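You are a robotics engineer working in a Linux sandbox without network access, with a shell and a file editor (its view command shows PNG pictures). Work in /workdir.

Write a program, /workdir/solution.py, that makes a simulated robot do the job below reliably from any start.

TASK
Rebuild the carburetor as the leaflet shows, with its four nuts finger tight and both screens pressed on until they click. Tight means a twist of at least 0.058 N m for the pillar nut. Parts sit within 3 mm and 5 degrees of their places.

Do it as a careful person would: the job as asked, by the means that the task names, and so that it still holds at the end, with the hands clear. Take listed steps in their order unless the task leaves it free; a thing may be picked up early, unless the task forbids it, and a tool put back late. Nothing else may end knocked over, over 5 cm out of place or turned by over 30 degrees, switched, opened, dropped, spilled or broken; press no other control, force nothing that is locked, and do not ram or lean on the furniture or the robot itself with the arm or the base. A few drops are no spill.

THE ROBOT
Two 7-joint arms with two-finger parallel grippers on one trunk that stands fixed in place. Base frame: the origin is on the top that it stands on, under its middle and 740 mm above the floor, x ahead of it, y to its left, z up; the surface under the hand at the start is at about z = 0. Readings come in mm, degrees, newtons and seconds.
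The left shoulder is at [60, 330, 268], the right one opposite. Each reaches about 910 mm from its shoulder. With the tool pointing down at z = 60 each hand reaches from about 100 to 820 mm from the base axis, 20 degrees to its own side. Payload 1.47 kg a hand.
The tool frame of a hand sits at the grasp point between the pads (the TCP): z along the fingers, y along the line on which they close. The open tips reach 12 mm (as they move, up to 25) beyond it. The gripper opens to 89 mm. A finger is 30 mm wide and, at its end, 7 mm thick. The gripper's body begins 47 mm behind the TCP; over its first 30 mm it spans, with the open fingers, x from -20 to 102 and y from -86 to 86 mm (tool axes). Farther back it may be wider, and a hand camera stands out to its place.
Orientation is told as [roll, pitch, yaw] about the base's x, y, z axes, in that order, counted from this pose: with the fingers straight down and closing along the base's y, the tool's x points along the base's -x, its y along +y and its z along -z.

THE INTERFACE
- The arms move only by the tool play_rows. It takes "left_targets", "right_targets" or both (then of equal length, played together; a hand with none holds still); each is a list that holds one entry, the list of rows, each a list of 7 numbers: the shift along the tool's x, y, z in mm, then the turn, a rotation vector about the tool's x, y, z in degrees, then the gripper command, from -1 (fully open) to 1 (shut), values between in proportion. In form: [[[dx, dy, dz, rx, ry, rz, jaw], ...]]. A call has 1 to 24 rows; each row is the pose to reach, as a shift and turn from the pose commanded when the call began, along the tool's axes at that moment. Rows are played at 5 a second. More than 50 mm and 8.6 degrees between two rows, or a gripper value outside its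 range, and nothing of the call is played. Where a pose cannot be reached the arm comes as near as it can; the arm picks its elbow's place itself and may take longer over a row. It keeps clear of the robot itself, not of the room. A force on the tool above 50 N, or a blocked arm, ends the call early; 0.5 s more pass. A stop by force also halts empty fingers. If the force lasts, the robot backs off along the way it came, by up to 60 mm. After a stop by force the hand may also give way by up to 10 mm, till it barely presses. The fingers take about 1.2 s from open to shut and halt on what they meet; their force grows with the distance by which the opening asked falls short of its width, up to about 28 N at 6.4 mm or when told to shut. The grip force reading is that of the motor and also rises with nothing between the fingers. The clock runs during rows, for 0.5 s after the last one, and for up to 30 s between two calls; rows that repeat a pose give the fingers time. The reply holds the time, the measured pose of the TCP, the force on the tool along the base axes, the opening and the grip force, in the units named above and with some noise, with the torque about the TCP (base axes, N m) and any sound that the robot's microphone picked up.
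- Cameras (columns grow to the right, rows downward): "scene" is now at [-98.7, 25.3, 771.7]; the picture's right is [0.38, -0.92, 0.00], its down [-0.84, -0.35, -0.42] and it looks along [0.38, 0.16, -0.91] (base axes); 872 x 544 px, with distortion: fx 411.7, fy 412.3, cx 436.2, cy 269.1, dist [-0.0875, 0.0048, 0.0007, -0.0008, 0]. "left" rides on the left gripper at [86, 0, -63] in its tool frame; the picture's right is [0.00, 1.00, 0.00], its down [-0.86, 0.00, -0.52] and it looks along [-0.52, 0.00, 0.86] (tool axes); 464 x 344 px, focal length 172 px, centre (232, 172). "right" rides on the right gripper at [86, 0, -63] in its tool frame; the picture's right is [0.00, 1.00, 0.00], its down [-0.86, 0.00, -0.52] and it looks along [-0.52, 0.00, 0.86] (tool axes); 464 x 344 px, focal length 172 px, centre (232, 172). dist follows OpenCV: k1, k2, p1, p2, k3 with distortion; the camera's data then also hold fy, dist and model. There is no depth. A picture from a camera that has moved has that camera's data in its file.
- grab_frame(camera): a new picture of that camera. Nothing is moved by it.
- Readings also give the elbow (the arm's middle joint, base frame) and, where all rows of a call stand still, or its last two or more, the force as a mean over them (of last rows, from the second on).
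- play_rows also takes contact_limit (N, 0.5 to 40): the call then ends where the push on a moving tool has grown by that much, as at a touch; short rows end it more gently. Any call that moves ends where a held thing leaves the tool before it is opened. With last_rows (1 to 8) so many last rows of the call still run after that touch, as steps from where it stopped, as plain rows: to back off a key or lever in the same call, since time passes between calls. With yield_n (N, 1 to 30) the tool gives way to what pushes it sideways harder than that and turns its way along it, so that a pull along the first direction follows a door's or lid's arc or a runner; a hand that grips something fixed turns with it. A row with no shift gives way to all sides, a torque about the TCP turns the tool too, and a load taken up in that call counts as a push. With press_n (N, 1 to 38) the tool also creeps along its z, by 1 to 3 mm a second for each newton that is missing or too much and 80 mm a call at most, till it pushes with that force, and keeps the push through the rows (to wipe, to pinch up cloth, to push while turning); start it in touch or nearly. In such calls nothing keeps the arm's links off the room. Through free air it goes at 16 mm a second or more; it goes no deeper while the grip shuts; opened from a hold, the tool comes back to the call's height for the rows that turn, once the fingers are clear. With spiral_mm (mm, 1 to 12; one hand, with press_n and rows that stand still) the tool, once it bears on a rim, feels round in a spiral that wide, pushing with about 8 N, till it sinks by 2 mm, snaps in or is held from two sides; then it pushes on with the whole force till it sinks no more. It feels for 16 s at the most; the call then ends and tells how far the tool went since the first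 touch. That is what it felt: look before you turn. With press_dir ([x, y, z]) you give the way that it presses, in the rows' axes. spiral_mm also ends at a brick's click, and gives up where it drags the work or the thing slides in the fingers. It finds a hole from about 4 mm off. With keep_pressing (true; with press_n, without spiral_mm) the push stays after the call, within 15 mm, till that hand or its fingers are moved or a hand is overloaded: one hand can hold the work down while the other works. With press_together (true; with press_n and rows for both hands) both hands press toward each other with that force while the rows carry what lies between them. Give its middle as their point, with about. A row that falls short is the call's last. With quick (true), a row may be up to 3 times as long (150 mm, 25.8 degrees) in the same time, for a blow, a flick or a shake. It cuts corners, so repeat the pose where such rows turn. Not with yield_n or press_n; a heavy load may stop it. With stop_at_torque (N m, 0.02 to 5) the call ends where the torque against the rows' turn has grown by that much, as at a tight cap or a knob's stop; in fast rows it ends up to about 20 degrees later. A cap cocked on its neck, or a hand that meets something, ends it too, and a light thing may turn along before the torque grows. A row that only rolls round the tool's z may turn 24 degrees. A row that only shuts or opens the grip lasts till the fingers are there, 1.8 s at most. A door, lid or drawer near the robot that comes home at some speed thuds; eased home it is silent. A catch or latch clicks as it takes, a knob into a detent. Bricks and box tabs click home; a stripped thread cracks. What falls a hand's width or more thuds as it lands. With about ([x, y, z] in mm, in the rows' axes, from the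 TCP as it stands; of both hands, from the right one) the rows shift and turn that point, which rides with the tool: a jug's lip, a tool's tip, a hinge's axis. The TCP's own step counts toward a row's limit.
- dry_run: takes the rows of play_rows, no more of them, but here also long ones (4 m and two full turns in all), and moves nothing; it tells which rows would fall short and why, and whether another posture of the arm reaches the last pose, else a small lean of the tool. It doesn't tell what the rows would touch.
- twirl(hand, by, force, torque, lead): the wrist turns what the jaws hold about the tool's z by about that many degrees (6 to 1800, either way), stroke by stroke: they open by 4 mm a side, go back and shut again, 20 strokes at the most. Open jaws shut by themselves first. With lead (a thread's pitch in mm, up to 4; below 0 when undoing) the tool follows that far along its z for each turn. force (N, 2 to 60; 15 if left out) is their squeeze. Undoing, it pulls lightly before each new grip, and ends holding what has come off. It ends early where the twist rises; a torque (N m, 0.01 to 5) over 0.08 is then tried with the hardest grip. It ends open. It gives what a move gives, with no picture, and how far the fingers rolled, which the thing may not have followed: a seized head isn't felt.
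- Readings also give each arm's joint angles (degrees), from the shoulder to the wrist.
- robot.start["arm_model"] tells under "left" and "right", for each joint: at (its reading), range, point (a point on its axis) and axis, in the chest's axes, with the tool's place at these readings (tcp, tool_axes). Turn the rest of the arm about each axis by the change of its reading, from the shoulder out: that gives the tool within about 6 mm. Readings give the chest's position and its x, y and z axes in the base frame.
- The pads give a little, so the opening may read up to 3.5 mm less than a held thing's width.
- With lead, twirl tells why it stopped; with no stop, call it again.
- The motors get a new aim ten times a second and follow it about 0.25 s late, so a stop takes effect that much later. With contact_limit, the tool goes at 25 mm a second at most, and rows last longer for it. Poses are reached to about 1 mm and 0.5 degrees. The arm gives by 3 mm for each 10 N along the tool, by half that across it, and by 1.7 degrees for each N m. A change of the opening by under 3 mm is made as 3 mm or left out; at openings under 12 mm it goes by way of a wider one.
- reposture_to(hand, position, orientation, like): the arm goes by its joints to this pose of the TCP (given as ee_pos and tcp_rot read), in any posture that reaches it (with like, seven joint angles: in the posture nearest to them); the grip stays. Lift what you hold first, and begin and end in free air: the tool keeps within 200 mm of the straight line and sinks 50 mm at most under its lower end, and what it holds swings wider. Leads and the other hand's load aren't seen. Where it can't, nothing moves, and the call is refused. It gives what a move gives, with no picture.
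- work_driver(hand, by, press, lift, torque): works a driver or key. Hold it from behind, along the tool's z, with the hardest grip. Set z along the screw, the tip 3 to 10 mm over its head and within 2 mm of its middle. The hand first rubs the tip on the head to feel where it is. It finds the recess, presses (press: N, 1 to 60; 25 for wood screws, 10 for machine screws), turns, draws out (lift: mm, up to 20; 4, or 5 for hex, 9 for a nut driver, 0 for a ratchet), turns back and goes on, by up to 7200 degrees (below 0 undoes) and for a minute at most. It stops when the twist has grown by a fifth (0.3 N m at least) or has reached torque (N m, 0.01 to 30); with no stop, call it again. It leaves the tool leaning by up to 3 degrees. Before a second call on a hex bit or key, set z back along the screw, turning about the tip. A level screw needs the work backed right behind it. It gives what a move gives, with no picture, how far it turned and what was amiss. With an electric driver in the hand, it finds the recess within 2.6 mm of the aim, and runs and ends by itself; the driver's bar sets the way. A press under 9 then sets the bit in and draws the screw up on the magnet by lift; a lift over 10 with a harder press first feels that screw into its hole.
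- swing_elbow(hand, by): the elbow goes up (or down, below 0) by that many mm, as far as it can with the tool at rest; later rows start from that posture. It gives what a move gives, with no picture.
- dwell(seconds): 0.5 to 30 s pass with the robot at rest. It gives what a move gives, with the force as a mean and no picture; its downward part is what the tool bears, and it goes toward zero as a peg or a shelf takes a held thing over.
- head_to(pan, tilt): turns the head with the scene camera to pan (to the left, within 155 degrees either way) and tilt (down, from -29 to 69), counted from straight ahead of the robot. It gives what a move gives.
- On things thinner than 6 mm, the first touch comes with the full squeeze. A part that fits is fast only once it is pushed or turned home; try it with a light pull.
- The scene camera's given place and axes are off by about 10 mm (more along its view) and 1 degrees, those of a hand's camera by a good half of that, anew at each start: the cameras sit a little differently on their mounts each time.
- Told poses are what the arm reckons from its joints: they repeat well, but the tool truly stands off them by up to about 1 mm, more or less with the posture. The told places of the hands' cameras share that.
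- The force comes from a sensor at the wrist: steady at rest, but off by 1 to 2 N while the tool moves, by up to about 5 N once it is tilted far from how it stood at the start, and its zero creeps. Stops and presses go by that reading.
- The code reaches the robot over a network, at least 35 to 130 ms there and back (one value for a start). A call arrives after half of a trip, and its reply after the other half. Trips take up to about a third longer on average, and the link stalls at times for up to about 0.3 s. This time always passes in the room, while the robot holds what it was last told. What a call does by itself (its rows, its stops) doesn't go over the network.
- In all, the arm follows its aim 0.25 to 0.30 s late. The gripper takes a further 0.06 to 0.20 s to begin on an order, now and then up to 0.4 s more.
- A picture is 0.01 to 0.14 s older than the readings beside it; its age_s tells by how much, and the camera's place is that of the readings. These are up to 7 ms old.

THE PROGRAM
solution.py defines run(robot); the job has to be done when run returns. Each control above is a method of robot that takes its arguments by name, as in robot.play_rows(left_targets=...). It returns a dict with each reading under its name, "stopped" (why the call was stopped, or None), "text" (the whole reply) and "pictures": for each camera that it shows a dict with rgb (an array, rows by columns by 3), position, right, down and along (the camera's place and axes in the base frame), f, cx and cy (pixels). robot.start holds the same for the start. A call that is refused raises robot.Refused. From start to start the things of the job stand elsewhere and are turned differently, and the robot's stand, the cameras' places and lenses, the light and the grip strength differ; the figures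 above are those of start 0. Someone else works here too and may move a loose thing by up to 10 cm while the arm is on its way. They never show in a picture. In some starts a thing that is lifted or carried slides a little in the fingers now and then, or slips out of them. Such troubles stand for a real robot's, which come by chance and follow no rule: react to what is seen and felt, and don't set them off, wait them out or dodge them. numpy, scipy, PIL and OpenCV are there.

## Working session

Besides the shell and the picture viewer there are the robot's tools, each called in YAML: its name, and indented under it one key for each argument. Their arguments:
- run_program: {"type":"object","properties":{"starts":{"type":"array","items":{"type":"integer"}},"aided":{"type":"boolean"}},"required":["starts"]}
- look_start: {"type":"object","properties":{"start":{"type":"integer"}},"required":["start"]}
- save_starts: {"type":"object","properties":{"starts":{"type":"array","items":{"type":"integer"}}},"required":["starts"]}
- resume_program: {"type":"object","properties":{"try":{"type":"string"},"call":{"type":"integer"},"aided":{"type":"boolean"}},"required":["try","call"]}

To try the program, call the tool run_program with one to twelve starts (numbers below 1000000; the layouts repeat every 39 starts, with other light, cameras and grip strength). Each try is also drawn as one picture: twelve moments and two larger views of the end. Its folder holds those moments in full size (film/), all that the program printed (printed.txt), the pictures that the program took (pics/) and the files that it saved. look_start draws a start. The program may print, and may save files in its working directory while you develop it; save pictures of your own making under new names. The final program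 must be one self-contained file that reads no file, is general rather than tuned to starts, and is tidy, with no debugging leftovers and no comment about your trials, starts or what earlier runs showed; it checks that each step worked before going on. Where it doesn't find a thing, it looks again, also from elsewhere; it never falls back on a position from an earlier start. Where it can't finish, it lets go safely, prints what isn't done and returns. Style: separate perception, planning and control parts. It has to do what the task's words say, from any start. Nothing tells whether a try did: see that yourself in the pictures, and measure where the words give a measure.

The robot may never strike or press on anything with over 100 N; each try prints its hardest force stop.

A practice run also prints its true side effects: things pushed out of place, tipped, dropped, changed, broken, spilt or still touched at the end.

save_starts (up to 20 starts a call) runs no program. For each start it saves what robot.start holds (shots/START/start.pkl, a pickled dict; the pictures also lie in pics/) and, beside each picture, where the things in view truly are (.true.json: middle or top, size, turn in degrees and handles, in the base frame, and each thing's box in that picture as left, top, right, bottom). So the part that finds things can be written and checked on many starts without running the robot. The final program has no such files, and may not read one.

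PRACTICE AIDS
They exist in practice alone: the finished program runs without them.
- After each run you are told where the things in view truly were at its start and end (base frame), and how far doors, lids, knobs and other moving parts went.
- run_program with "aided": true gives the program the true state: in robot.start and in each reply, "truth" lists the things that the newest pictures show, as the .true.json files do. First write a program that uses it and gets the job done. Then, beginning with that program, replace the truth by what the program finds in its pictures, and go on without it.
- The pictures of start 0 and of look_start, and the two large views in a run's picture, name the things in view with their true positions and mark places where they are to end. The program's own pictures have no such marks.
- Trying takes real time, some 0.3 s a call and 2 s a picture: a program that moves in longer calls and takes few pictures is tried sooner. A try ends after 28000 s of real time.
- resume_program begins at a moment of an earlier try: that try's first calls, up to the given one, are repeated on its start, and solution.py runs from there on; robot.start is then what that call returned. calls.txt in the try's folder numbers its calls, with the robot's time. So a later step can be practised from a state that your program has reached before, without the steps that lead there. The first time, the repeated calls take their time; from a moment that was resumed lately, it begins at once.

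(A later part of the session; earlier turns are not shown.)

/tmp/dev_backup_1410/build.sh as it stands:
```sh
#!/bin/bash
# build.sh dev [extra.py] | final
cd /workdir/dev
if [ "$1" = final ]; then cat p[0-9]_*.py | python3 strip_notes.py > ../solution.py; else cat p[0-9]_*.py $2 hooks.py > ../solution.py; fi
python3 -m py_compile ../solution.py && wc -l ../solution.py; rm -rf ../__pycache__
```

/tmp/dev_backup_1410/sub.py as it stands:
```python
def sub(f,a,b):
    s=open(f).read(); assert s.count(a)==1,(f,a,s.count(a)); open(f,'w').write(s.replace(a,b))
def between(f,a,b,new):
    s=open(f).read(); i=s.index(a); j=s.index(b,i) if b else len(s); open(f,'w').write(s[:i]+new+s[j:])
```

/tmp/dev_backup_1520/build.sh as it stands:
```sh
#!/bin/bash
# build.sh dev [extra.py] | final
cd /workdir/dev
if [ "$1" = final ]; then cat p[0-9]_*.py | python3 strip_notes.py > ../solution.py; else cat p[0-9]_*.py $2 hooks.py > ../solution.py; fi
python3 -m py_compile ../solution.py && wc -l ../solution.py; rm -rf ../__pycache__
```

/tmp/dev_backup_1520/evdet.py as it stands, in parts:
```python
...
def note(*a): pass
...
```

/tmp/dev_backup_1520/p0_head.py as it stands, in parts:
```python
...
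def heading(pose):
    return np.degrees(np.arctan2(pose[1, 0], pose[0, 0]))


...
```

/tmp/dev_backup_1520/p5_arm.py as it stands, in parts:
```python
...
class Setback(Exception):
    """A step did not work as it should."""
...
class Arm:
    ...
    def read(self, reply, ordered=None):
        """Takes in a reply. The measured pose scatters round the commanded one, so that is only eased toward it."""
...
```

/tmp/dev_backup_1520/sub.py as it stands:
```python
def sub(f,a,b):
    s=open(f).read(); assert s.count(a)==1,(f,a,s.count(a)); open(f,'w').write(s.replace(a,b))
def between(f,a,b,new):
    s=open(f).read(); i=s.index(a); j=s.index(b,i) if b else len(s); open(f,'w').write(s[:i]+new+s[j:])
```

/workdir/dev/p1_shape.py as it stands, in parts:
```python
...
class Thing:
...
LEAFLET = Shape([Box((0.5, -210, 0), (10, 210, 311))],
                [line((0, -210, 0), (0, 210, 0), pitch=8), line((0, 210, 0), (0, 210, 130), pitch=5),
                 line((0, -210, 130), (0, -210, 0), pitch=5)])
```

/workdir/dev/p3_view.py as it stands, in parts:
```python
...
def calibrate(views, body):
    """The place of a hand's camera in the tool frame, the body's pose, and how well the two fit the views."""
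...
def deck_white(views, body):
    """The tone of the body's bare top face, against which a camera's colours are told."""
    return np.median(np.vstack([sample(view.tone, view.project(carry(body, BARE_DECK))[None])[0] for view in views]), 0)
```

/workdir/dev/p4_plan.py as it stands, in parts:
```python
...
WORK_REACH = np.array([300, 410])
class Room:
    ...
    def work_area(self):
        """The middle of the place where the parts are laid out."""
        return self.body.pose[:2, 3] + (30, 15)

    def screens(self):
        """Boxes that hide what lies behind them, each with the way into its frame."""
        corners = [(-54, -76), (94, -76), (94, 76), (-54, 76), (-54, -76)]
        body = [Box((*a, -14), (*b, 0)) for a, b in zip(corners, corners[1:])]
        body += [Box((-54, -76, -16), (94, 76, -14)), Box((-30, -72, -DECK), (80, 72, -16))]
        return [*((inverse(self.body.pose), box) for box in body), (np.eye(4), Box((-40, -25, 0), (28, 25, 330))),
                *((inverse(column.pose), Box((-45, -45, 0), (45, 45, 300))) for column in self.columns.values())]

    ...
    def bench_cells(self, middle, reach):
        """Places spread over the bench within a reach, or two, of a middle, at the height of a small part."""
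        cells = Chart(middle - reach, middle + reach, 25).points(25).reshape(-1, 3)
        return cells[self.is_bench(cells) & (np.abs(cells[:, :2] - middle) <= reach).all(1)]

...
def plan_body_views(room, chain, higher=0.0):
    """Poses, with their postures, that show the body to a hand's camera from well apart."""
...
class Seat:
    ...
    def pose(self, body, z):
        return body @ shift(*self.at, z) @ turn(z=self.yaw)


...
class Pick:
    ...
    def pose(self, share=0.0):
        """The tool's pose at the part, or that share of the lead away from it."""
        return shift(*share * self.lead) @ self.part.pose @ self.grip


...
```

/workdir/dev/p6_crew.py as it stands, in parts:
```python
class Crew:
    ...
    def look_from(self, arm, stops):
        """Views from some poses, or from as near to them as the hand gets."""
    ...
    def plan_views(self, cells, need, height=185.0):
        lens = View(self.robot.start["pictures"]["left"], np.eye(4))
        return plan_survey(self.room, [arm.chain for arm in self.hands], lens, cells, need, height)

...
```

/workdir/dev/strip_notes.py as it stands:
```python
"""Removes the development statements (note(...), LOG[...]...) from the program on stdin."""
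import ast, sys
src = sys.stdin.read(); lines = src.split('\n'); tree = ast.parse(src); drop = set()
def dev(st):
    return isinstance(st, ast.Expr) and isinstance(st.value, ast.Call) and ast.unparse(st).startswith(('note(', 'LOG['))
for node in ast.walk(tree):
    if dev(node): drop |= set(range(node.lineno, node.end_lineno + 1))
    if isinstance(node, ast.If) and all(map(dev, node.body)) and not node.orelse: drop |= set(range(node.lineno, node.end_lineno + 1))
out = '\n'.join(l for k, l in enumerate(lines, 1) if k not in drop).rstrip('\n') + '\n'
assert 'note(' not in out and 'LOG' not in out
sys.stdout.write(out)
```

```bash
cd /workdir/dev; grep calibrated ../runs/0[23]*/notes.txt | awk '$6<0.9'; cat > /tmp/a.py <<'E'
exec(open('sub.py').read())
between('p6_crew.py','    def survey(self):','        room.leaflet = Thing(LEAFLET','''    def learn_camera(self, arm):
        """Calibrates a hand's camera on the body, and returns the views that were taken for that."""
        room, views = self.room, []
        for higher in (0, 30):
            views += self.look_from(arm, plan_body_views(room, arm.chain, higher))
            arm.mount, room.body.pose, fit = calibrate(views, room.body.pose)
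            note("calibrated", arm.side, len(views), fit, room.body.pose[:2, 3], heading(room.body.pose))
            if fit > 0.6:
                arm.white[:] = deck_white(views, room.body.pose)
                for view in views:
                    view.screens += room.screens()
                return views
        raise Setback(f"the {arm.side} camera doesn't show the body clearly")

    def survey(self):
        """Finds all things round the body with the cameras of those hands that reach it."""
        room, views, middle = self.room, [], self.room.work_area()
        self.hands = [arm for arm in self.arms if len(plan_body_views(room, arm.chain)) >= 4]
        if not self.hands:
            raise Setback("the carburetor's body is out of reach")
        tours = self.plan_views(room.bench_cells(middle, WORK_REACH), 1.3)
        for arm in self.hands:
            views += self.learn_camera(arm) + self.look_from(arm, tours[arm.chain])
''')
E
python3 - < /tmp/a.py; sed -n 86,122p p6_crew.py; ./build.sh dev
```

```text
../runs/021_start5/notes.txt:[11 24s] calibrated left 5 0.66 [306.59  75.17] 0.56 15
            tours = self.plan_views(cells, need, height)
            if sum(map(len, tours.values())) > 1:
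                break
        arms = sorted(self.hands, key=lambda arm: arm is not self.working)
        return [view for arm in arms for view in self.look_from(arm, tours[arm.chain])]

    def learn_camera(self, arm):
        """Calibrates a hand's camera on the body, and returns the views that were taken for that."""
        room, views = self.room, []
        for higher in (0, 30):
            views += self.look_from(arm, plan_body_views(room, arm.chain, higher))
            arm.mount, room.body.pose, fit = calibrate(views, room.body.pose)
            note("calibrated", arm.side, len(views), fit, room.body.pose[:2, 3], heading(room.body.pose))
            if fit > 0.6:
                arm.white[:] = deck_white(views, room.body.pose)
                for view in views:
                    view.screens += room.screens()
                return views
        raise Setback(f"the {arm.side} camera doesn't show the body clearly")

    def survey(self):
        """Finds all things round the body with the cameras of those hands that reach it."""
        room, views, middle = self.room, [], self.room.work_area()
        self.hands = [arm for arm in self.arms if len(plan_body_views(room, arm.chain)) >= 4]
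        if not self.hands:
            raise Setback("the carburetor's body is out of reach")
        tours = self.plan_views(room.bench_cells(middle, WORK_REACH), 1.3)
        for arm in self.hands:
            views += self.learn_camera(arm) + self.look_from(arm, tours[arm.chain])
        room.leaflet = Thing(LEAFLET, find_leaflet(views, room.body.pose))
        room.things = take_stock(views, middle - WORK_REACH - 30, middle + WORK_REACH + 30, room.is_bench)
        note("found", len(room.things))
        for kind in PARTS:
            for _ in range(kind.count - room.count(kind)):
                self.accept(self.follow_up(kind, views, middle, WORK_REACH, room.grounds(kind, strayed=False), []))

    def seek(self, kind, near):
2620 ../solution.py
```

```bash
cd /workdir/dev; cat > /tmp/a.py <<'E'
exec(open('sub.py').read())
sub('p6_crew.py','for higher in (0, 30):','for higher, least in ((0, 0.8), (30, 0.6)):')
sub('p6_crew.py','if fit > 0.6:','if fit > least:')
E
python3 - < /tmp/a.py; ./build.sh dev
```

```text
2620 ../solution.py
```

run_program:
  starts: [20,21,22,23,24,25,26,27]

```text
start 20: the program ran to its end; ended at 1631 s after 586 calls; force stops 0; side effects: none; picture: runs/037_start20/film.png
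truly, at the start (base frame, mm): choke tube middle [181.0, 301.0, 13.0], turned -173.0 degrees; choke tube middle [198.0, -38.0, 13.0], turned -141.0 degrees; booster venturi middle [503.0, 463.0, 12.0], turned -156.0 degrees; booster venturi middle [457.0, -56.0, 12.0], turned 89.0 degrees; emulsion tube middle [500.0, 196.0, 28.0], turned -99.0 degrees; emulsion tube middle [492.0, 151.0, 28.0], turned -90.0 degrees; idle jet middle [277.0, -23.0, 14.0], turned -81.0 degrees; idle jet middle [449.0, 94.0, 14.0], turned 13.0 degrees; fuel float middle [361.0, 485.0, 17.0], turned 58.0 degrees; pump spring middle [242.0, 211.0, 10.0], turned 70.0 degrees; pump plunger middle [308.0, 157.0, 18.0], turned 69.0 degrees; carburetor cover middle [168.0, 507.0, 17.0], turned 52.0 degrees; air trumpet middle [323.0, 621.0, 18.0], turned 170.0 degrees; air trumpet middle [443.0, 663.0, 18.0], turned -79.0 degrees; pillar nut middle [215.0, 668.0, 25.0], turned -55.0 degrees; pillar nut middle [114.0, 656.0, 25.0], turned -92.0 degrees
truly, at the end (base frame, mm): booster venturi middle [305.0, 281.0, 105.0], turned 90.0 degrees; pump plunger middle [377.0, 280.0, 112.0], turned 99.0 degrees; carburetor cover middle [325.0, 325.0, 135.0], turned -90.0 degrees; air trumpet middle [304.0, 280.0, 142.0], turned 90.0 degrees; air trumpet middle [304.0, 370.0, 142.0], turned -90.0 degrees; pillar nut middle [347.0, 280.0, 153.0], turned -114.0 degrees; pillar nut middle [347.0, 370.0, 153.0], turned -174.0 degrees; pillar nut middle [263.0, 370.0, 153.0], turned -38.0 degrees; pillar nut middle [263.0, 280.0, 153.0], turned -24.0 degrees; gauze screen middle [304.0, 280.0, 165.0], turned -152.0 degrees; gauze screen middle [304.0, 370.0, 165.0], turned 158.0 degrees; bearing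 bridge middle [330.0, -720.0, 10.0], turned -88.0 degrees; bearing bridge middle [330.0, -775.0, 10.0], turned -92.0 degrees; camshaft rest middle [365.0, -617.0, 17.0], turned 0.0 degrees; yellow tray middle [345.0, 943.0, 18.0], turned -90.0 degrees; nut block middle [465.0, 560.0, 8.0], turned -90.0 degrees
Setback: the choke tube isn't where it was.
The carburetor is rebuilt.

start 21: the program ran to its end; ended at 1840 s after 732 calls; force stops 0; side effects: none; picture: runs/037_start21/film.png
truly, at the start (base frame, mm): choke tube middle [189.0, -255.0, 13.0], turned -157.0 degrees; choke tube middle [328.0, -156.0, 13.0], turned 150.0 degrees; booster venturi middle [157.0, 10.0, 12.0], turned 32.0 degrees; booster venturi middle [289.0, -261.0, 12.0], turned 174.0 degrees; emulsion tube middle [457.0, -68.0, 28.0], turned -94.0 degrees; emulsion tube middle [454.0, -114.0, 28.0], turned -85.0 degrees; idle jet middle [332.0, -281.0, 14.0], turned -149.0 degrees; idle jet middle [521.0, -181.0, 14.0], turned -3.0 degrees; fuel float middle [498.0, -343.0, 17.0], turned 22.0 degrees; pump spring middle [204.0, -64.0, 10.0], turned 62.0 degrees; pump plunger middle [365.0, -264.0, 18.0], turned 56.0 degrees; carburetor cover middle [233.0, 245.0, 17.0], turned -123.0 degrees; air trumpet middle [243.0, 416.0, 18.0], turned 166.0 degrees; air trumpet middle [434.0, 447.0, 18.0], turned -3.0 degrees; pillar nut middle [161.0, 105.0, 25.0], turned 85.0 degrees; pillar nut middle [395.0, 245.0, 25.0], turned 64.0 degrees
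truly, at the end (base frame, mm): booster venturi middle [305.0, 71.0, 105.0], turned 90.0 degrees; booster venturi middle [305.0, -19.0, 105.0], turned -90.0 degrees; pump plunger middle [377.0, -20.0, 112.0], turned -166.0 degrees; carburetor cover middle [325.0, 26.0, 135.0], turned -90.0 degrees; air trumpet middle [305.0, -19.0, 142.0], turned 90.0 degrees; air trumpet middle [305.0, 70.0, 142.0], turned -91.0 degrees; pillar nut middle [263.0, -20.0, 153.0], turned 157.0 degrees; pillar nut middle [347.0, -20.0, 153.0], turned 20.0 degrees; pillar nut middle [347.0, 70.0, 153.0], turned -174.0 degrees; pillar nut middle [263.0, 70.0, 153.0], turned 143.0 degrees; gauze screen middle [305.0, 70.0, 165.0], turned -147.0 degrees; gauze screen middle [305.0, -19.0, 165.0], turned -98.0 degrees; cylinder head middle [320.0, -695.0, 59.0], turned -90.0 degrees; blue towel middle [103.0, 741.0, 20.0], its own corners [[115.0, 854.0, 1.0], [106.0, 740.0, 1.0], [66.0, 638.0, 1.0], [213.0, 770.0, 1.0]], 31% lying open; yellow tray middle [345.0, 643.0, 18.0], turned -90.0 degrees; exhaust bucket middle [250.0, -523.0, 11.0], turned 90.0 degrees
Setback: the pump plunger slipped out of the fingers.
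The carburetor is rebuilt.

start 22: the program ran to its end; ended at 2127 s after 1031 calls; force stops 0; side effects: none; picture: runs/037_start22/film.png
truly, at the start (base frame, mm): choke tube middle [168.0, -207.0, 13.0], turned 136.0 degrees; choke tube middle [362.0, -267.0, 13.0], turned -111.0 degrees; booster venturi middle [164.0, 86.0, 12.0], turned -178.0 degrees; booster venturi middle [549.0, -326.0, 12.0], turned 116.0 degrees; emulsion tube middle [478.0, -105.0, 28.0], turned -92.0 degrees; emulsion tube middle [477.0, -151.0, 28.0], turned -83.0 degrees; idle jet middle [416.0, -351.0, 14.0], turned 130.0 degrees; fuel float middle [177.0, -48.0, 17.0], turned -59.0 degrees; pump spring middle [168.0, -287.0, 10.0], turned -45.0 degrees; pump plunger middle [348.0, -129.0, 18.0], turned -135.0 degrees; carburetor cover middle [327.0, 222.0, 17.0], turned -91.0 degrees; air trumpet middle [373.0, 378.0, 18.0], turned 3.0 degrees; air trumpet middle [601.0, 318.0, 18.0], turned -57.0 degrees; pillar nut middle [158.0, 230.0, 25.0], turned -28.0 degrees; pillar nut middle [443.0, 407.0, 25.0], turned -36.0 degrees; pillar nut middle [461.0, 120.0, 25.0], turned -163.0 degrees
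truly, at the end (base frame, mm): choke tube middle [305.0, -20.0, 80.0], turned 148.0 degrees; choke tube middle [305.0, 70.0, 80.0], turned -89.0 degrees; booster venturi middle [305.0, 70.0, 105.0], turned -89.0 degrees; booster venturi middle [305.0, -20.0, 105.0], turned 88.0 degrees; fuel float middle [177.0, -48.0, 17.0], turned -59.0 degrees; pump spring middle [168.0, -287.0, 10.0], turned -45.0 degrees; pump plunger middle [348.0, -129.0, 18.0], turned -135.0 degrees; carburetor cover middle [327.0, 222.0, 17.0], turned -91.0 degrees; air trumpet middle [373.0, 378.0, 18.0], turned 3.0 degrees; air trumpet middle [601.0, 318.0, 18.0], turned -57.0 degrees; pillar nut middle [158.0, 230.0, 25.0], turned -28.0 degrees; pillar nut middle [443.0, 408.0, 25.0], turned -32.0 degrees; pillar nut middle [461.0, 120.0, 25.0], turned -163.0 degrees; pillar nut middle [427.0, 92.0, 25.0], turned 90.0 degrees; gauze screen middle [477.0, -37.0, 12.0], turned -5.0 degrees; gauze screen middle [242.0, -229.0, 12.0], turned -85.0 degrees
Setback: the idle jet didn't come between the fingers.
Setback: the idle jet didn't come between the fingers.
Setback: one idle jet is nowhere to be seen.
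Setback: the idle jet can't be reached.
Setback: the idle jet can't be reached.
Setback: the idle jet isn't where it was.
Setback: the idle jet isn't where it was.
Setback: the idle jet isn't where it was.
Stopped: the idle jet could not be fitted. Not done: idle jet, float, pump spring, pump plunger, cover, trumpet, trumpet, pillar nut, pillar nut, pillar nut, pillar nut, screen, screen.

start 23: the program ran to its end; ended at 1728 s after 639 calls; force stops 0; side effects: none; picture: runs/037_start23/film.png
truly, at the start (base frame, mm): choke tube middle [481.0, 8.0, 13.0], turned -48.0 degrees; choke tube middle [281.0, -159.0, 13.0], turned 101.0 degrees; booster venturi middle [194.0, 28.0, 12.0], turned -49.0 degrees; booster venturi middle [135.0, 112.0, 12.0], turned -14.0 degrees; emulsion tube middle [461.0, -64.0, 28.0], turned -107.0 degrees; emulsion tube middle [448.0, -108.0, 28.0], turned -98.0 degrees; idle jet middle [314.0, -248.0, 14.0], turned 82.0 degrees; idle jet middle [305.0, -66.0, 14.0], turned -30.0 degrees; fuel float middle [508.0, -258.0, 17.0], turned -167.0 degrees; pump spring middle [353.0, -147.0, 10.0], turned 41.0 degrees; pump plunger middle [116.0, 1.0, 18.0], turned -173.0 degrees; carburetor cover middle [277.0, 252.0, 17.0], turned 21.0 degrees; air trumpet middle [272.0, 431.0, 18.0], turned 54.0 degrees; air trumpet middle [620.0, 417.0, 18.0], turned -23.0 degrees; pillar nut middle [432.0, 481.0, 25.0], turned 132.0 degrees; pillar nut middle [507.0, 396.0, 25.0], turned -170.0 degrees
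truly, at the end (base frame, mm): pump plunger middle [377.0, 30.0, 112.0], turned 158.0 degrees; carburetor cover middle [325.0, 75.0, 135.0], turned -90.0 degrees; air trumpet middle [306.0, 120.0, 142.0], turned -90.0 degrees; air trumpet middle [305.0, 29.0, 142.0], turned -89.0 degrees; pillar nut middle [347.0, 120.0, 153.0], turned 66.0 degrees; pillar nut middle [347.0, 30.0, 153.0], turned 150.0 degrees; pillar nut middle [263.0, 120.0, 153.0], turned -113.0 degrees; pillar nut middle [263.0, 30.0, 153.0], turned 83.0 degrees; gauze screen middle [305.0, 29.0, 165.0], turned -179.0 degrees; gauze screen middle [306.0, 120.0, 165.0], turned -75.0 degrees; cylinder head middle [320.0, -645.0, 59.0], turned -90.0 degrees; yellow tray middle [345.0, 693.0, 18.0], turned -90.0 degrees; blue towel middle [103.0, 791.0, 20.0], its own corners [[116.0, 904.0, 1.0], [106.0, 790.0, 1.0], [66.0, 688.0, 1.0], [214.0, 819.0, 1.0]], 31% lying open; camshaft rest middle [365.0, -867.0, 17.0], turned 0.0 degrees; bearing bridge middle [330.0, -970.0, 10.0], turned -88.0 degrees; exhaust bucket middle [370.0, -473.0, 11.0], turned 90.0 degrees
Setback: the idle jet slipped out of the fingers.
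Setback: the screen slipped out of the fingers.
Setback: the screen slipped out of the fingers.
The carburetor is rebuilt.

start 24: the program ran to its end; ended at 1759 s after 612 calls; force stops 0; side effects: none; picture: runs/037_start24/film.png
truly, at the start (base frame, mm): choke tube middle [142.0, -132.0, 13.0], turned 77.0 degrees; choke tube middle [459.0, -8.0, 13.0], turned -25.0 degrees; booster venturi middle [296.0, -190.0, 12.0], turned 17.0 degrees; booster venturi middle [175.0, -55.0, 12.0], turned 179.0 degrees; emulsion tube middle [463.0, -112.0, 28.0], turned -77.0 degrees; emulsion tube middle [473.0, -157.0, 28.0], turned -68.0 degrees; idle jet middle [521.0, -302.0, 14.0], turned 144.0 degrees; idle jet middle [189.0, -275.0, 14.0], turned 147.0 degrees; fuel float middle [315.0, -281.0, 17.0], turned 178.0 degrees; pump spring middle [347.0, -88.0, 10.0], turned 30.0 degrees; pump plunger middle [266.0, -120.0, 18.0], turned 115.0 degrees; carburetor cover middle [310.0, 222.0, 17.0], turned -90.0 degrees; air trumpet middle [219.0, 367.0, 18.0], turned 100.0 degrees; air trumpet middle [369.0, 380.0, 18.0], turned -102.0 degrees; pillar nut middle [414.0, 172.0, 25.0], turned -152.0 degrees; pillar nut middle [227.0, 431.0, 25.0], turned -128.0 degrees
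truly, at the end (base frame, mm): carburetor cover middle [326.0, 26.0, 135.0], turned -90.0 degrees; air trumpet middle [306.0, -20.0, 142.0], turned 89.0 degrees; air trumpet middle [306.0, 70.0, 142.0], turned -90.0 degrees; pillar nut middle [347.0, 70.0, 153.0], turned -174.0 degrees; pillar nut middle [263.0, -20.0, 153.0], turned 142.0 degrees; pillar nut middle [347.0, -20.0, 153.0], turned -40.0 degrees; pillar nut middle [263.0, 70.0, 153.0], turned 142.0 degrees; gauze screen middle [306.0, 70.0, 165.0], turned 0.0 degrees; gauze screen middle [306.0, -20.0, 165.0], turned 8.0 degrees; cylinder head middle [320.0, -695.0, 59.0], turned -90.0 degrees; yellow tray middle [345.0, 643.0, 18.0], turned -90.0 degrees; exhaust bucket middle [250.0, -523.0, 11.0], turned 90.0 degrees; intake bucket middle [310.0, -523.0, 11.0], turned 90.0 degrees; camshaft rest middle [365.0, -917.0, 17.0], turned 0.0 degrees; exhaust bucket middle [370.0, -523.0, 11.0], turned 90.0 degrees; intake bucket middle [250.0, -461.0, 11.0], turned 90.0 degrees
Setback: the choke tube slipped out of the fingers.
Setback: the screen slipped out of the fingers.
The carburetor is rebuilt.

start 25: the program ran to its end; ended at 1596 s after 566 calls; force stops 0; side effects: none; picture: runs/037_start25/film.png
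truly, at the start (base frame, mm): choke tube middle [210.0, 56.0, 13.0], turned 151.0 degrees; choke tube middle [462.0, 160.0, 13.0], turned 143.0 degrees; booster venturi middle [425.0, -38.0, 12.0], turned -94.0 degrees; booster venturi middle [329.0, -133.0, 12.0], turned -6.0 degrees; emulsion tube middle [489.0, 92.0, 28.0], turned -91.0 degrees; emulsion tube middle [488.0, 46.0, 28.0], turned -82.0 degrees; idle jet middle [264.0, -14.0, 14.0], turned 124.0 degrees; idle jet middle [490.0, -123.0, 14.0], turned -60.0 degrees; fuel float middle [405.0, 81.0, 17.0], turned -103.0 degrees; pump spring middle [177.0, -60.0, 10.0], turned 49.0 degrees; pump plunger middle [159.0, 33.0, 18.0], turned -159.0 degrees; carburetor cover middle [173.0, 525.0, 17.0], turned 153.0 degrees; air trumpet middle [455.0, 345.0, 18.0], turned -10.0 degrees; air trumpet middle [392.0, 545.0, 18.0], turned 92.0 degrees; pillar nut middle [203.0, 315.0, 25.0], turned 174.0 degrees; pillar nut middle [435.0, 600.0, 25.0], turned -124.0 degrees
truly, at the end (base frame, mm): booster venturi middle [305.0, 271.0, 105.0], turned -91.0 degrees; booster venturi middle [305.0, 180.0, 105.0], turned -89.0 degrees; pump plunger middle [377.0, 180.0, 112.0], turned -173.0 degrees; carburetor cover middle [325.0, 225.0, 135.0], turned -90.0 degrees; air trumpet middle [306.0, 181.0, 142.0], turned -90.0 degrees; air trumpet middle [304.0, 270.0, 142.0], turned 91.0 degrees; pillar nut middle [263.0, 270.0, 153.0], turned -157.0 degrees; pillar nut middle [347.0, 270.0, 153.0], turned -174.0 degrees; pillar nut middle [347.0, 180.0, 153.0], turned 172.0 degrees; pillar nut middle [263.0, 180.0, 153.0], turned -83.0 degrees; gauze screen middle [306.0, 181.0, 165.0], turned 78.0 degrees;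 gauze screen middle [304.0, 270.0, 165.0], turned 31.0 degrees; camshaft rest middle [365.0, -717.0, 17.0], turned 0.0 degrees; bearing bridge middle [330.0, -820.0, 10.0], turned -88.0 degrees; yellow tray middle [345.0, 843.0, 18.0], turned -90.0 degrees; bearing bridge middle [330.0, -875.0, 10.0], turned -92.0 degrees
Setback: the pump spring isn't where it was.
The carburetor is rebuilt.

start 26: the program ran to its end; ended at 1844 s after 660 calls; force stops 0; side effects: none; picture: runs/037_start26/film.png
truly, at the start (base frame, mm): choke tube middle [203.0, 128.0, 13.0], turned -170.0 degrees; choke tube middle [135.0, -4.0, 13.0], turned -82.0 degrees; booster venturi middle [184.0, -203.0, 12.0], turned 117.0 degrees; booster venturi middle [384.0, -211.0, 12.0], turned 62.0 degrees; emulsion tube middle [484.0, -44.0, 28.0], turned -88.0 degrees; emulsion tube middle [486.0, -90.0, 28.0], turned -79.0 degrees; idle jet middle [400.0, -111.0, 14.0], turned 174.0 degrees; idle jet middle [476.0, -21.0, 14.0], turned 35.0 degrees; fuel float middle [508.0, -366.0, 17.0], turned 98.0 degrees; pump spring middle [473.0, -235.0, 10.0], turned 61.0 degrees; pump plunger middle [257.0, -128.0, 18.0], turned -31.0 degrees; carburetor cover middle [274.0, 258.0, 17.0], turned -79.0 degrees; air trumpet middle [312.0, 408.0, 18.0], turned 85.0 degrees; air trumpet middle [565.0, 385.0, 18.0], turned -98.0 degrees; pillar nut middle [442.0, 42.0, 25.0], turned 9.0 degrees; pillar nut middle [390.0, 178.0, 25.0], turned -10.0 degrees
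truly, at the end (base frame, mm): booster venturi middle [305.0, -20.0, 105.0], turned 90.0 degrees; booster venturi middle [305.0, 70.0, 105.0], turned 88.0 degrees; pump plunger middle [377.0, -20.0, 112.0], turned -46.0 degrees; carburetor cover middle [326.0, 26.0, 135.0], turned -90.0 degrees; air trumpet middle [305.0, -20.0, 142.0], turned 89.0 degrees; air trumpet middle [305.0, 70.0, 142.0], turned -89.0 degrees; pillar nut middle [263.0, 70.0, 153.0], turned -39.0 degrees; pillar nut middle [347.0, -20.0, 153.0], turned -40.0 degrees; pillar nut middle [263.0, -20.0, 153.0], turned -99.0 degrees; pillar nut middle [347.0, 70.0, 153.0], turned -69.0 degrees; gauze screen middle [305.0, 70.0, 165.0], turned 103.0 degrees; gauze screen middle [305.0, -20.0, 165.0], turned -69.0 degrees; cylinder head middle [320.0, -695.0, 59.0], turned -90.0 degrees; yellow tray middle [345.0, 643.0, 18.0], turned -90.0 degrees; exhaust bucket middle [250.0, -523.0, 11.0], turned 90.0 degrees; intake bucket middle [310.0, -523.0, 11.0], turned 90.0 degrees
Setback: the booster venturi slipped out of the fingers.
Setback: the screen slid in the fingers.
The carburetor is rebuilt.

start 27: the program ran to its end; ended at 1662 s after 576 calls; force stops 0; side effects: none; picture: runs/037_start27/film.png
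truly, at the start (base frame, mm): choke tube middle [430.0, -63.0, 13.0], turned -46.0 degrees; choke tube middle [150.0, -40.0, 13.0], turned 89.0 degrees; booster venturi middle [86.0, -49.0, 12.0], turned -141.0 degrees; booster venturi middle [87.0, -178.0, 12.0], turned 75.0 degrees; emulsion tube middle [431.0, -180.0, 28.0], turned -84.0 degrees; emulsion tube middle [436.0, -226.0, 28.0], turned -75.0 degrees; idle jet middle [299.0, -365.0, 14.0], turned 4.0 degrees; idle jet middle [378.0, -119.0, 14.0], turned 39.0 degrees; fuel float middle [418.0, 18.0, 17.0], turned 150.0 degrees; pump spring middle [302.0, -236.0, 10.0], turned 36.0 degrees; pump plunger middle [157.0, -160.0, 18.0], turned -15.0 degrees; carburetor cover middle [254.0, 184.0, 17.0], turned -92.0 degrees; air trumpet middle [216.0, 342.0, 18.0], turned 129.0 degrees; air trumpet middle [396.0, 343.0, 18.0], turned -168.0 degrees; pillar nut middle [395.0, 84.0, 25.0], turned 139.0 degrees; pillar nut middle [154.0, 25.0, 25.0], turned -146.0 degrees
truly, at the end (base frame, mm): booster venturi middle [255.0, -70.0, 105.0], turned -90.0 degrees; pump plunger middle [327.0, -70.0, 112.0], turned -50.0 degrees; carburetor cover middle [275.0, -25.0, 135.0], turned -90.0 degrees; air trumpet middle [255.0, -70.0, 142.0], turned 89.0 degrees; air trumpet middle [255.0, 19.0, 142.0], turned -90.0 degrees; pillar nut middle [297.0, 20.0, 153.0], turned 140.0 degrees; pillar nut middle [213.0, -70.0, 153.0], turned -98.0 degrees; pillar nut middle [297.0, -70.0, 153.0], turned 81.0 degrees; pillar nut middle [213.0, 20.0, 153.0], turned 129.0 degrees; gauze screen middle [255.0, -70.0, 165.0], turned 151.0 degrees; gauze screen middle [255.0, 19.0, 165.0], turned 91.0 degrees; cylinder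 head middle [270.0, -745.0, 59.0], turned -90.0 degrees; intake bucket middle [260.0, -573.0, 11.0], turned 90.0 degrees; yellow tray middle [295.0, 593.0, 18.0], turned -90.0 degrees; exhaust bucket middle [200.0, -573.0, 11.0], turned 90.0 degrees; exhaust bucket middle [320.0, -573.0, 11.0], turned 90.0 degrees
The carburetor is rebuilt.
```

```bash
cd /workdir; cut -c1-230 runs/037_start22/notes.txt | grep -v "lowered\|in hand\| held \| site " | head -120
```

```text
[11 23s] calibrated left 5 0.95 [305.02  25.02] 0.01
[45 78s] calibrated right 5 0.95 [304.68  25.18] 0.15
[63 105s] found 21
[63 105s]   suspects idle jet [(0.22, array([453., 409.,   0.])), (0.19, array([360., 423.,   0.]))]
[66 142s] UNWIND left [  61.2   11.7 -131.2  109.7    9.    78.4 -107.7] [-53.49  -7.46 -10.68 109.78  -1.35  77.77 -99.  ]
[71 151s]   recognise idle jet [452.92 409.38   0.  ] 2 [(0.31, 0), (0.0, 89), (-0.04, 89)]
[75 156s]   recognise idle jet [360.15 422.58   0.  ] 2 [(0.16, 0), (0.2, 89), (0.09, 61)]
[75 156s] FOUND idle jet [451.29 399.25  13.9 ] 0 0.31
[76 156s]   dry run: left hand would fall short: row 10, 11, 12, 13, 14, 15, 16, 17, 18, 19, 20, 21, 22, 23, 24 (row 10: joint 7 at its end (1 is at the shoulder); short by 6.0 mm and 23.0 degrees; another posture of the arm reach
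[77 156s]   dry run: left hand would fall short: row 10, 11 (row 10: joint 7 at its end (1 is at the shoulder); short by 6.0 mm and 23.0 degrees; another posture of the arm reaches the last pose)
[78 156s] PLAN choke tube [ 362. -267.] left 4.42 0.0 lean 0 0 lead [ 0.  0. 28.] gap 50.5 to [305.  70. 106.] [-22. -34.  17. 172.  15.  42. -18.]
[81 165s]  seen [0.06 0.12 0.94] 0.0 0.87
[84 170s]  gripped 37.7 28.2 [0.3 0.1 0.5] [-0.28  0.09 -0.22]
[93 186s]  sunk? 5.4
[96 188s] PLAN choke tube [ 168. -208.] left 4.05 1.14 lean 28 28 lead [ 0.  0. 34.] gap 50.5 to [ 295. -160.    0.] [  7. -24.  38. 143.  17.  58.  33.]
[98 195s]  seen [-0.97 -0.48  0.95] 0.0 0.81
[101 200s]  gripped 36.7 28.6 [-0.1 -0.3  1.1] [0.24 0.27 0.83]
[104 209s]  put down [ 0.2  -0.67  0.1 ] [0.  0.1 1.2]
[107 212s] PLAN choke tube [ 295. -160.] left 4.45 0.01 lean 0 0 lead [ 0.  0. 28.] gap 50.5 to [305. -20. 106.] [ 19.  40.  42. 100.   1.  58.  70.]
[109 216s]  seen [2.3  0.08 0.  ] 0.0 0.84
[112 222s]  gripped 36.7 27.9 [ 0.5 -0.5  0.8] [-0.38  0.41  0.38]
[121 236s]  sunk? 4.7
[124 238s] PLAN booster venturi [164.  86.] left 4.87 0.16 lean 0 0 lead [ 0.  0. 26.] gap 50.5 to [305.  70. 108.] [ 14.  -7.  40. 130.   5.  56.  51.]
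[127 245s]  seen [ 0.27 -0.3   0.44] 0.4 0.77
[130 250s]  gripped 36.7 28.0 [ 0.2 -0.1  0.5] [-0.21 -0.24  0.07]
[139 266s]  sunk? 4.7
[141 268s]   seated [-0.99  0.25 -0.61] 1.14 0.89
[143 274s] UNWIND right [  58.5   12.8 -129.5  109.9   10.3   78.5 -102.3] [-57.56  -7.78  -7.07 110.14  -0.77  77.59 -93.  ]
[145 277s] PLAN booster venturi [ 549. -325.] right 6.27 0.04 lean 0 0 lead [ 0.  0. 26.] gap 50.5 to [305. -20. 108.] [-55.  -8.  -9. 110.  -1.  78. -93.]
[148 286s]  seen [ 0.02 -0.14  0.38] -0.72 0.78
[151 291s]  gripped 36.7 27.9 [-0.1 -0.2  0.4] [ 0.33 -0.38  0.58]
[160 307s]  sunk? 4.7
[162 309s]   seated [-0.21  0.3  -1.13] -1.1 0.86
[163 309s] PLAN emulsion tube [ 477. -151.] right 10.03 0.01 lean 0 0 lead [ 0.  0. 30.] gap 23.0 to [322.  36.  88.] [  4. -16.  45. 136.  14.  56.  42.]
[165 316s]  seen [-0.09 -0.22  0.  ] 0.0 0.54
[168 321s]  gripped 9.9 27.6 [ 0.2 -0.5  0. ] [-0.25  0.08 -0.52]
[178 340s]  sunk? 4.8
[181 342s] PLAN emulsion tube [ 478. -105.] right 11.36 0.01 lean 0 0 lead [ 0.  0. 30.] gap 23.0 to [322.  15.  88.] [ 12.  -2.  42. 126.   2.  55. -67.]
[184 348s]  seen [-0.12  0.05  0.  ] 0.0 0.63
[187 353s]  gripped 10.5 28.2 [ 0.2 -0.4 -0.2] [-0.25 -0.31  0.15]
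[197 372s]  sunk? 5.1
[200 374s] PLAN idle jet [ 416. -351.] right 8.38 0.19 lean 0 0 lead [ 0.  0. 27.] gap 21.0 to [291.  36. 104.] [ 11.  -6.  41. 129.   4.  55. -41.]
[202 378s]  seen [-0.25 -0.27  0.09] 0.0 0.66
[205 383s]  gripped 8.2 27.7 [-0.1 -0.2  0. ] [-0.87  0.02  0.48]
[214 400s]  sunk? 4.1
[218 408s] PLAN idle jet [451. 399.] left 15.05 3.86 lean 0 0 lead [ 0.  0. 27.] gap 21.0 to [291.  15. 104.] [-44.  -8. -20. 110.  -3.  78.  50.]
[221 413s]  seen [ 2.13 -2.06  0.1 ] 0.0 0.57
[224 419s]  closing again 12.9
[225 420s]  gripped 12.9 28.1 [0.2 0.  0.6] [-0.02  0.12  0.28]
[227 423s] PRINT Setback: the idle jet didn't come between the fingers.
[227 423s] SETBACK [453.3 396.8  67.8] 21.8
[235 437s]   suspects idle jet [(0.27, array([443., 400.,   0.])), (0.23, array([431., 409.,   0.])), (0.19, array([444., 418.,   0.])), (0.17, array([454., 409.,   0.]))]
[235 437s]   suspects idle jet [(0.26, array([396., 262.,   6.])), (0.22, array([396., 289.,   6.])), (0.21, array([396., 276.,   6.]))]
[235 437s]   suspects idle jet [(0.24, array([482., 291.,  15.])), (0.23, array([425., 259.,  15.]))]
[239 446s]   recognise idle jet [443.4  400.42   0.  ] 2 [(0.23, 0), (0.0, 89), (0.0, 89)]
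[243 452s]   recognise idle jet [395.72 261.78   6.06] 2 [(0.34, 89), (0.22, 90), (0.35, 89), (0.3, 69)]
[247 458s]   recognise idle jet [482.25 290.97  15.34] 2 [(0.12, 89), (-0.09, 89), (-0.0, 89), (0.01, 89)]
[251 464s]   recognise idle jet [425.15 258.85  15.34] 2 []
[273 496s]   suspects idle jet [(0.22, array([208., 673.,   0.])), (0.22, array([358., 121.,   0.])), (0.21, array([381., 115.,   0.])), (0.17, array([183., 640.,   0.]))]
[273 496s]   suspects idle jet [(0.28, array([321., 214.,   6.])), (0.23, array([323., 229.,   6.])), (0.23, array([397., 258.,   6.]))]
[273 496s]   suspects idle jet [(0.19, array([437., 298.,  15.]))]
[277 510s]   recognise idle jet [320.87 214.48   6.06] 2 [(0.04, 89), (-0.07, 71), (0.03, 89), (-0.04, 60)]
[281 517s]   recognise idle jet [322.73 229.1    6.06] 2 [(0.4, 0), (0.05, 89), (-0.04, 89), (0.05, 89), (-0.05, 69)]
[285 524s]   recognise idle jet [207.72 673.05   0.  ] 2 [(0.2, 89), (0.16, 89)]
[289 531s]   recognise idle jet [357.66 121.06   0.  ] 2 [(0.17, 0), (0.04, 89), (-0.06, 85), (0.04, 89)]
[323 586s] UNWIND left [-147.7   48.   113.3  106.8  -42.9   95.   -59.5] [-74.58  -7.61   8.77 110.05   1.48  77.61 -96.  ]
[348 632s]   suspects idle jet [(0.27, array([465., 130.,   0.])), (0.27, array([146., 235.,   0.])), (0.18, array([ 232., -383.,    0.]))]
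[348 632s]   suspects idle jet [(0.27, array([297.,  57., 118.])), (0.26, array([320.,  70., 118.])), (0.2, array([296.,  -5., 118.])), (0.2, array([280., -20., 118.]))]
[348 632s]   suspects idle jet [(0.36, array([317., 222.,   6.])), (0.29, array([397., 263.,   6.])), (0.21, array([380., 276.,   6.]))]
[348 632s]   suspects idle jet [(0.22, array([ 487., -149.,   22.]))]
[348 632s]   suspects idle jet [(0.19, array([429., 229.,  15.]))]
[352 657s]   recognise idle jet [296.61  56.87 118.  ] 6 [(0.23, 89), (0.13, 53), (0.13, 89)]
[357 673s]   recognise idle jet [465.18 129.55   0.  ] 2 [(0.0, 89), (0.0, 89)]
[366 691s]   recognise idle jet [146.31 235.12   0.  ] 4 [(0.01, 89), (-0.05, 73), (0.01, 89)]
[371 703s]   recognise idle jet [319.55  69.71 118.  ] 6 [(0.17, 0), (0.19, 89), (0.21, 89), (0.09, 76)]
[371 703s] FOUND idle jet [317.82 223.38  20.18] 0 0.4
[372 703s] PLAN idle jet [318. 223.] left 5.99 2.87 lean 0 0 lead [ 0.  0. 20.] gap 21 to [445. 165.   0.] [-20. -46.  65. 134.  43.  75.  68.]
[374 715s]  seen [6.91 1.06 0.  ] 0.0 0.74
[377 719s]  gripped 0.0 22.8 [0.7 0.2 1.4] [ 0.44 -0.47  0.  ]
[379 722s] PRINT Setback: the idle jet didn't come between the fingers.
[379 722s] SETBACK [323.4 224.2  73. ] 20.7
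[387 738s]   suspects idle jet [(0.31, array([455., 306.,   0.])), (0.31, array([477., 119.,   0.])), (0.26, array([455., 131.,   0.])), (0.24, array([439.,  72.,   0.]))]
[387 738s]   suspects idle jet [(0.32, array([318., 220.,   6.])), (0.25, array([376., 238.,   6.])), (0.24, array([330., 213.,   6.])), (0.23, array([367., 262.,   6.]))]
[387 738s]   suspects idle jet [(0.23, array([417., 248.,  15.])), (0.19, array([448., 298.,  15.]))]
[391 747s]   recognise idle jet [455.49 306.13   0.  ] 2 [(-0.05, 0), (0.16, 89), (0.13, 83), (0.15, 89)]
[395 754s]   recognise idle jet [477.06 119.02   0.  ] 2 [(0.27, 0), (0.01, 89), (0.01, 89)]
[399 758s]   recognise idle jet [454.71 130.89   0.  ] 2 [(0.0, 89), (0.0, 89)]
[403 764s]   recognise idle jet [376.28 237.57   6.06] 2 [(0.08, 89), (-0.02, 87), (0.04, 89), (-0.04, 63)]
[428 802s] UNWIND left [-124.3  -13.6   52.9  109.9   11.2   78.4   12.6] [-72.56  -7.71   6.96 110.09   1.11  77.4   21.  ]
[443 831s]   suspects idle jet [(0.28, array([185., -28.,   0.])), (0.27, array([198., -48.,   0.])), (0.21, array([465., 129.,   0.]))]
[443 831s]   suspects idle jet [(0.24, array([296.,  55., 118.])), (0.22, array([298.,  84., 118.])), (0.22, array([296.,  -5., 118.])), (0.2, array([316.,  55., 118.]))]
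[443 831s]   suspects idle jet [(0.29, array([317., 222.,   6.])), (0.26, array([368., 254.,   6.])), (0.25, array([329., 214.,   6.])), (0.2, array([255., 184.,   6.]))]
[443 831s]   suspects idle jet [(0.24, array([511., 237.,  15.]))]
[447 848s]   recognise idle jet [185.4  -27.56   0.  ] 2 [(0.22, 0), (0.13, 89), (0.16, 89)]
[451 853s]   recognise idle jet [198.09 -48.18   0.  ] 2 [(0.07, 89), (0.08, 89)]
[456 868s]   recognise idle jet [368.39 253.73   6.06] 2 [(0.13, 0), (0.02, 89), (0.01, 65), (0.02, 89), (0.02, 61)]
[460 875s]   recognise idle jet [328.54 214.33   6.06] 2 [(0.05, 89), (-0.06, 69), (0.04, 89), (-0.06, 81)]
[483 912s] UNWIND left [-145.7   50.3  113.8  106.   -45.    97.4  -57.6] [-51.36  -7.5  -12.62 109.65  -1.8   78.07 -93.  ]
[506 951s]   suspects idle jet [(0.25, array([ 231., -382.,    0.])), (0.21, array([468., 552.,   0.])), (0.21, array([185., -26.,   0.])), (0.19, array([ 667., -242.,    0.]))]
[506 951s]   suspects idle jet [(0.27, array([320.,  70., 118.])), (0.22, array([298.,  85., 118.])), (0.22, array([296.,  -5., 118.])), (0.21, array([297.,  55., 118.]))]
[506 951s]   suspects idle jet [(0.55, array([317., 222.,   6.])), (0.2, array([329., 213.,   6.])), (0.19, array([271., 181.,   6.])), (0.18, array([255., 182.,   6.]))]
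[506 951s]   suspects idle jet [(0.19, array([ 488., -148.,   22.]))]
[506 951s]   suspects idle jet [(0.21, array([511., 277.,  15.]))]
[511 981s]   recognise idle jet [317.28 222.19   6.06] 2 [(0.11, 89), (0.03, 63), (0.06, 89), (-0.04, 75)]
[515 988s]   recognise idle jet [320.25  70.35 118.  ] 6 [(0.19, 0), (0.1, 88)]
[521 1005s]   recognise idle jet [ 231.24 -382.29    0.  ] 2 []
[526 1017s]   recognise idle jet [298.41  84.51 118.  ] 6 [(0.08, 0), (0.21, 89), (0.16, 65), (0.21, 89), (0.07, 89)]
[526 1017s] PRINT Setback: one idle jet is nowhere to be seen.
[526 1017s] SETBACK [238.8  24.5 202.2] 29.9
[553 1069s]   suspects idle jet [(0.22, array([201., -55.,   0.])), (0.21, array([203., -75.,   0.])), (0.2, array([ 352., -120.,    0.])), (0.18, array([256., -63.,   0.]))]
[553 1069s]   suspects idle jet [(0.24, array([298.,  -4., 118.])), (0.2, array([326.,  74., 118.])), (0.18, array([367.,  45., 118.])), (0.17, array([295.,  83., 118.]))]
[553 1069s]   suspects idle jet []
[553 1069s]   suspects idle jet []
[557 1084s]   recognise idle jet [297.74  -4.36 118.  ] 6 [(0.15, 0), (0.21, 89), (0.15, 85), (0.23, 89)]
[561 1093s]   recognise idle jet [201.36 -54.81   0.  ] 2 [(0.26, 89), (0.16, 89)]
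[567 1109s]   recognise idle jet [203.27 -74.72   0.  ] 2 [(0.2, 89), (0.28, 89)]
[569 1117s] UNWIND left [-119.5  -12.4   49.3  110.1    9.5   78.2   92.1] [-74.97  -7.74   9.41 110.14   1.19  77.51  99.  ]
[574 1126s]   recognise idle jet [325.71  73.73 118.  ] 6 [(0.23, 0), (0.2, 89), (0.11, 87), (0.14, 89), (0.09, 89)]
[597 1172s]   suspects idle jet [(0.36, array([ 213., -238.,    0.])), (0.35, array([ 213., -220.,    0.])), (0.18, array([146., 233.,   0.])), (0.17, array([  56., -256.,    0.]))]
[597 1172s]   suspects idle jet [(0.19, array([297.,  -4., 118.])), (0.19, array([367.,  43., 118.])), (0.18, array([295.,  83., 118.])), (0.18, array([327.,  71., 118.]))]
```

save_starts:
  starts: [22]

```text
shots/22: start.pkl, pics/000_scene.true.json, pics/000_right.true.json, pics/000_left.true.json
```

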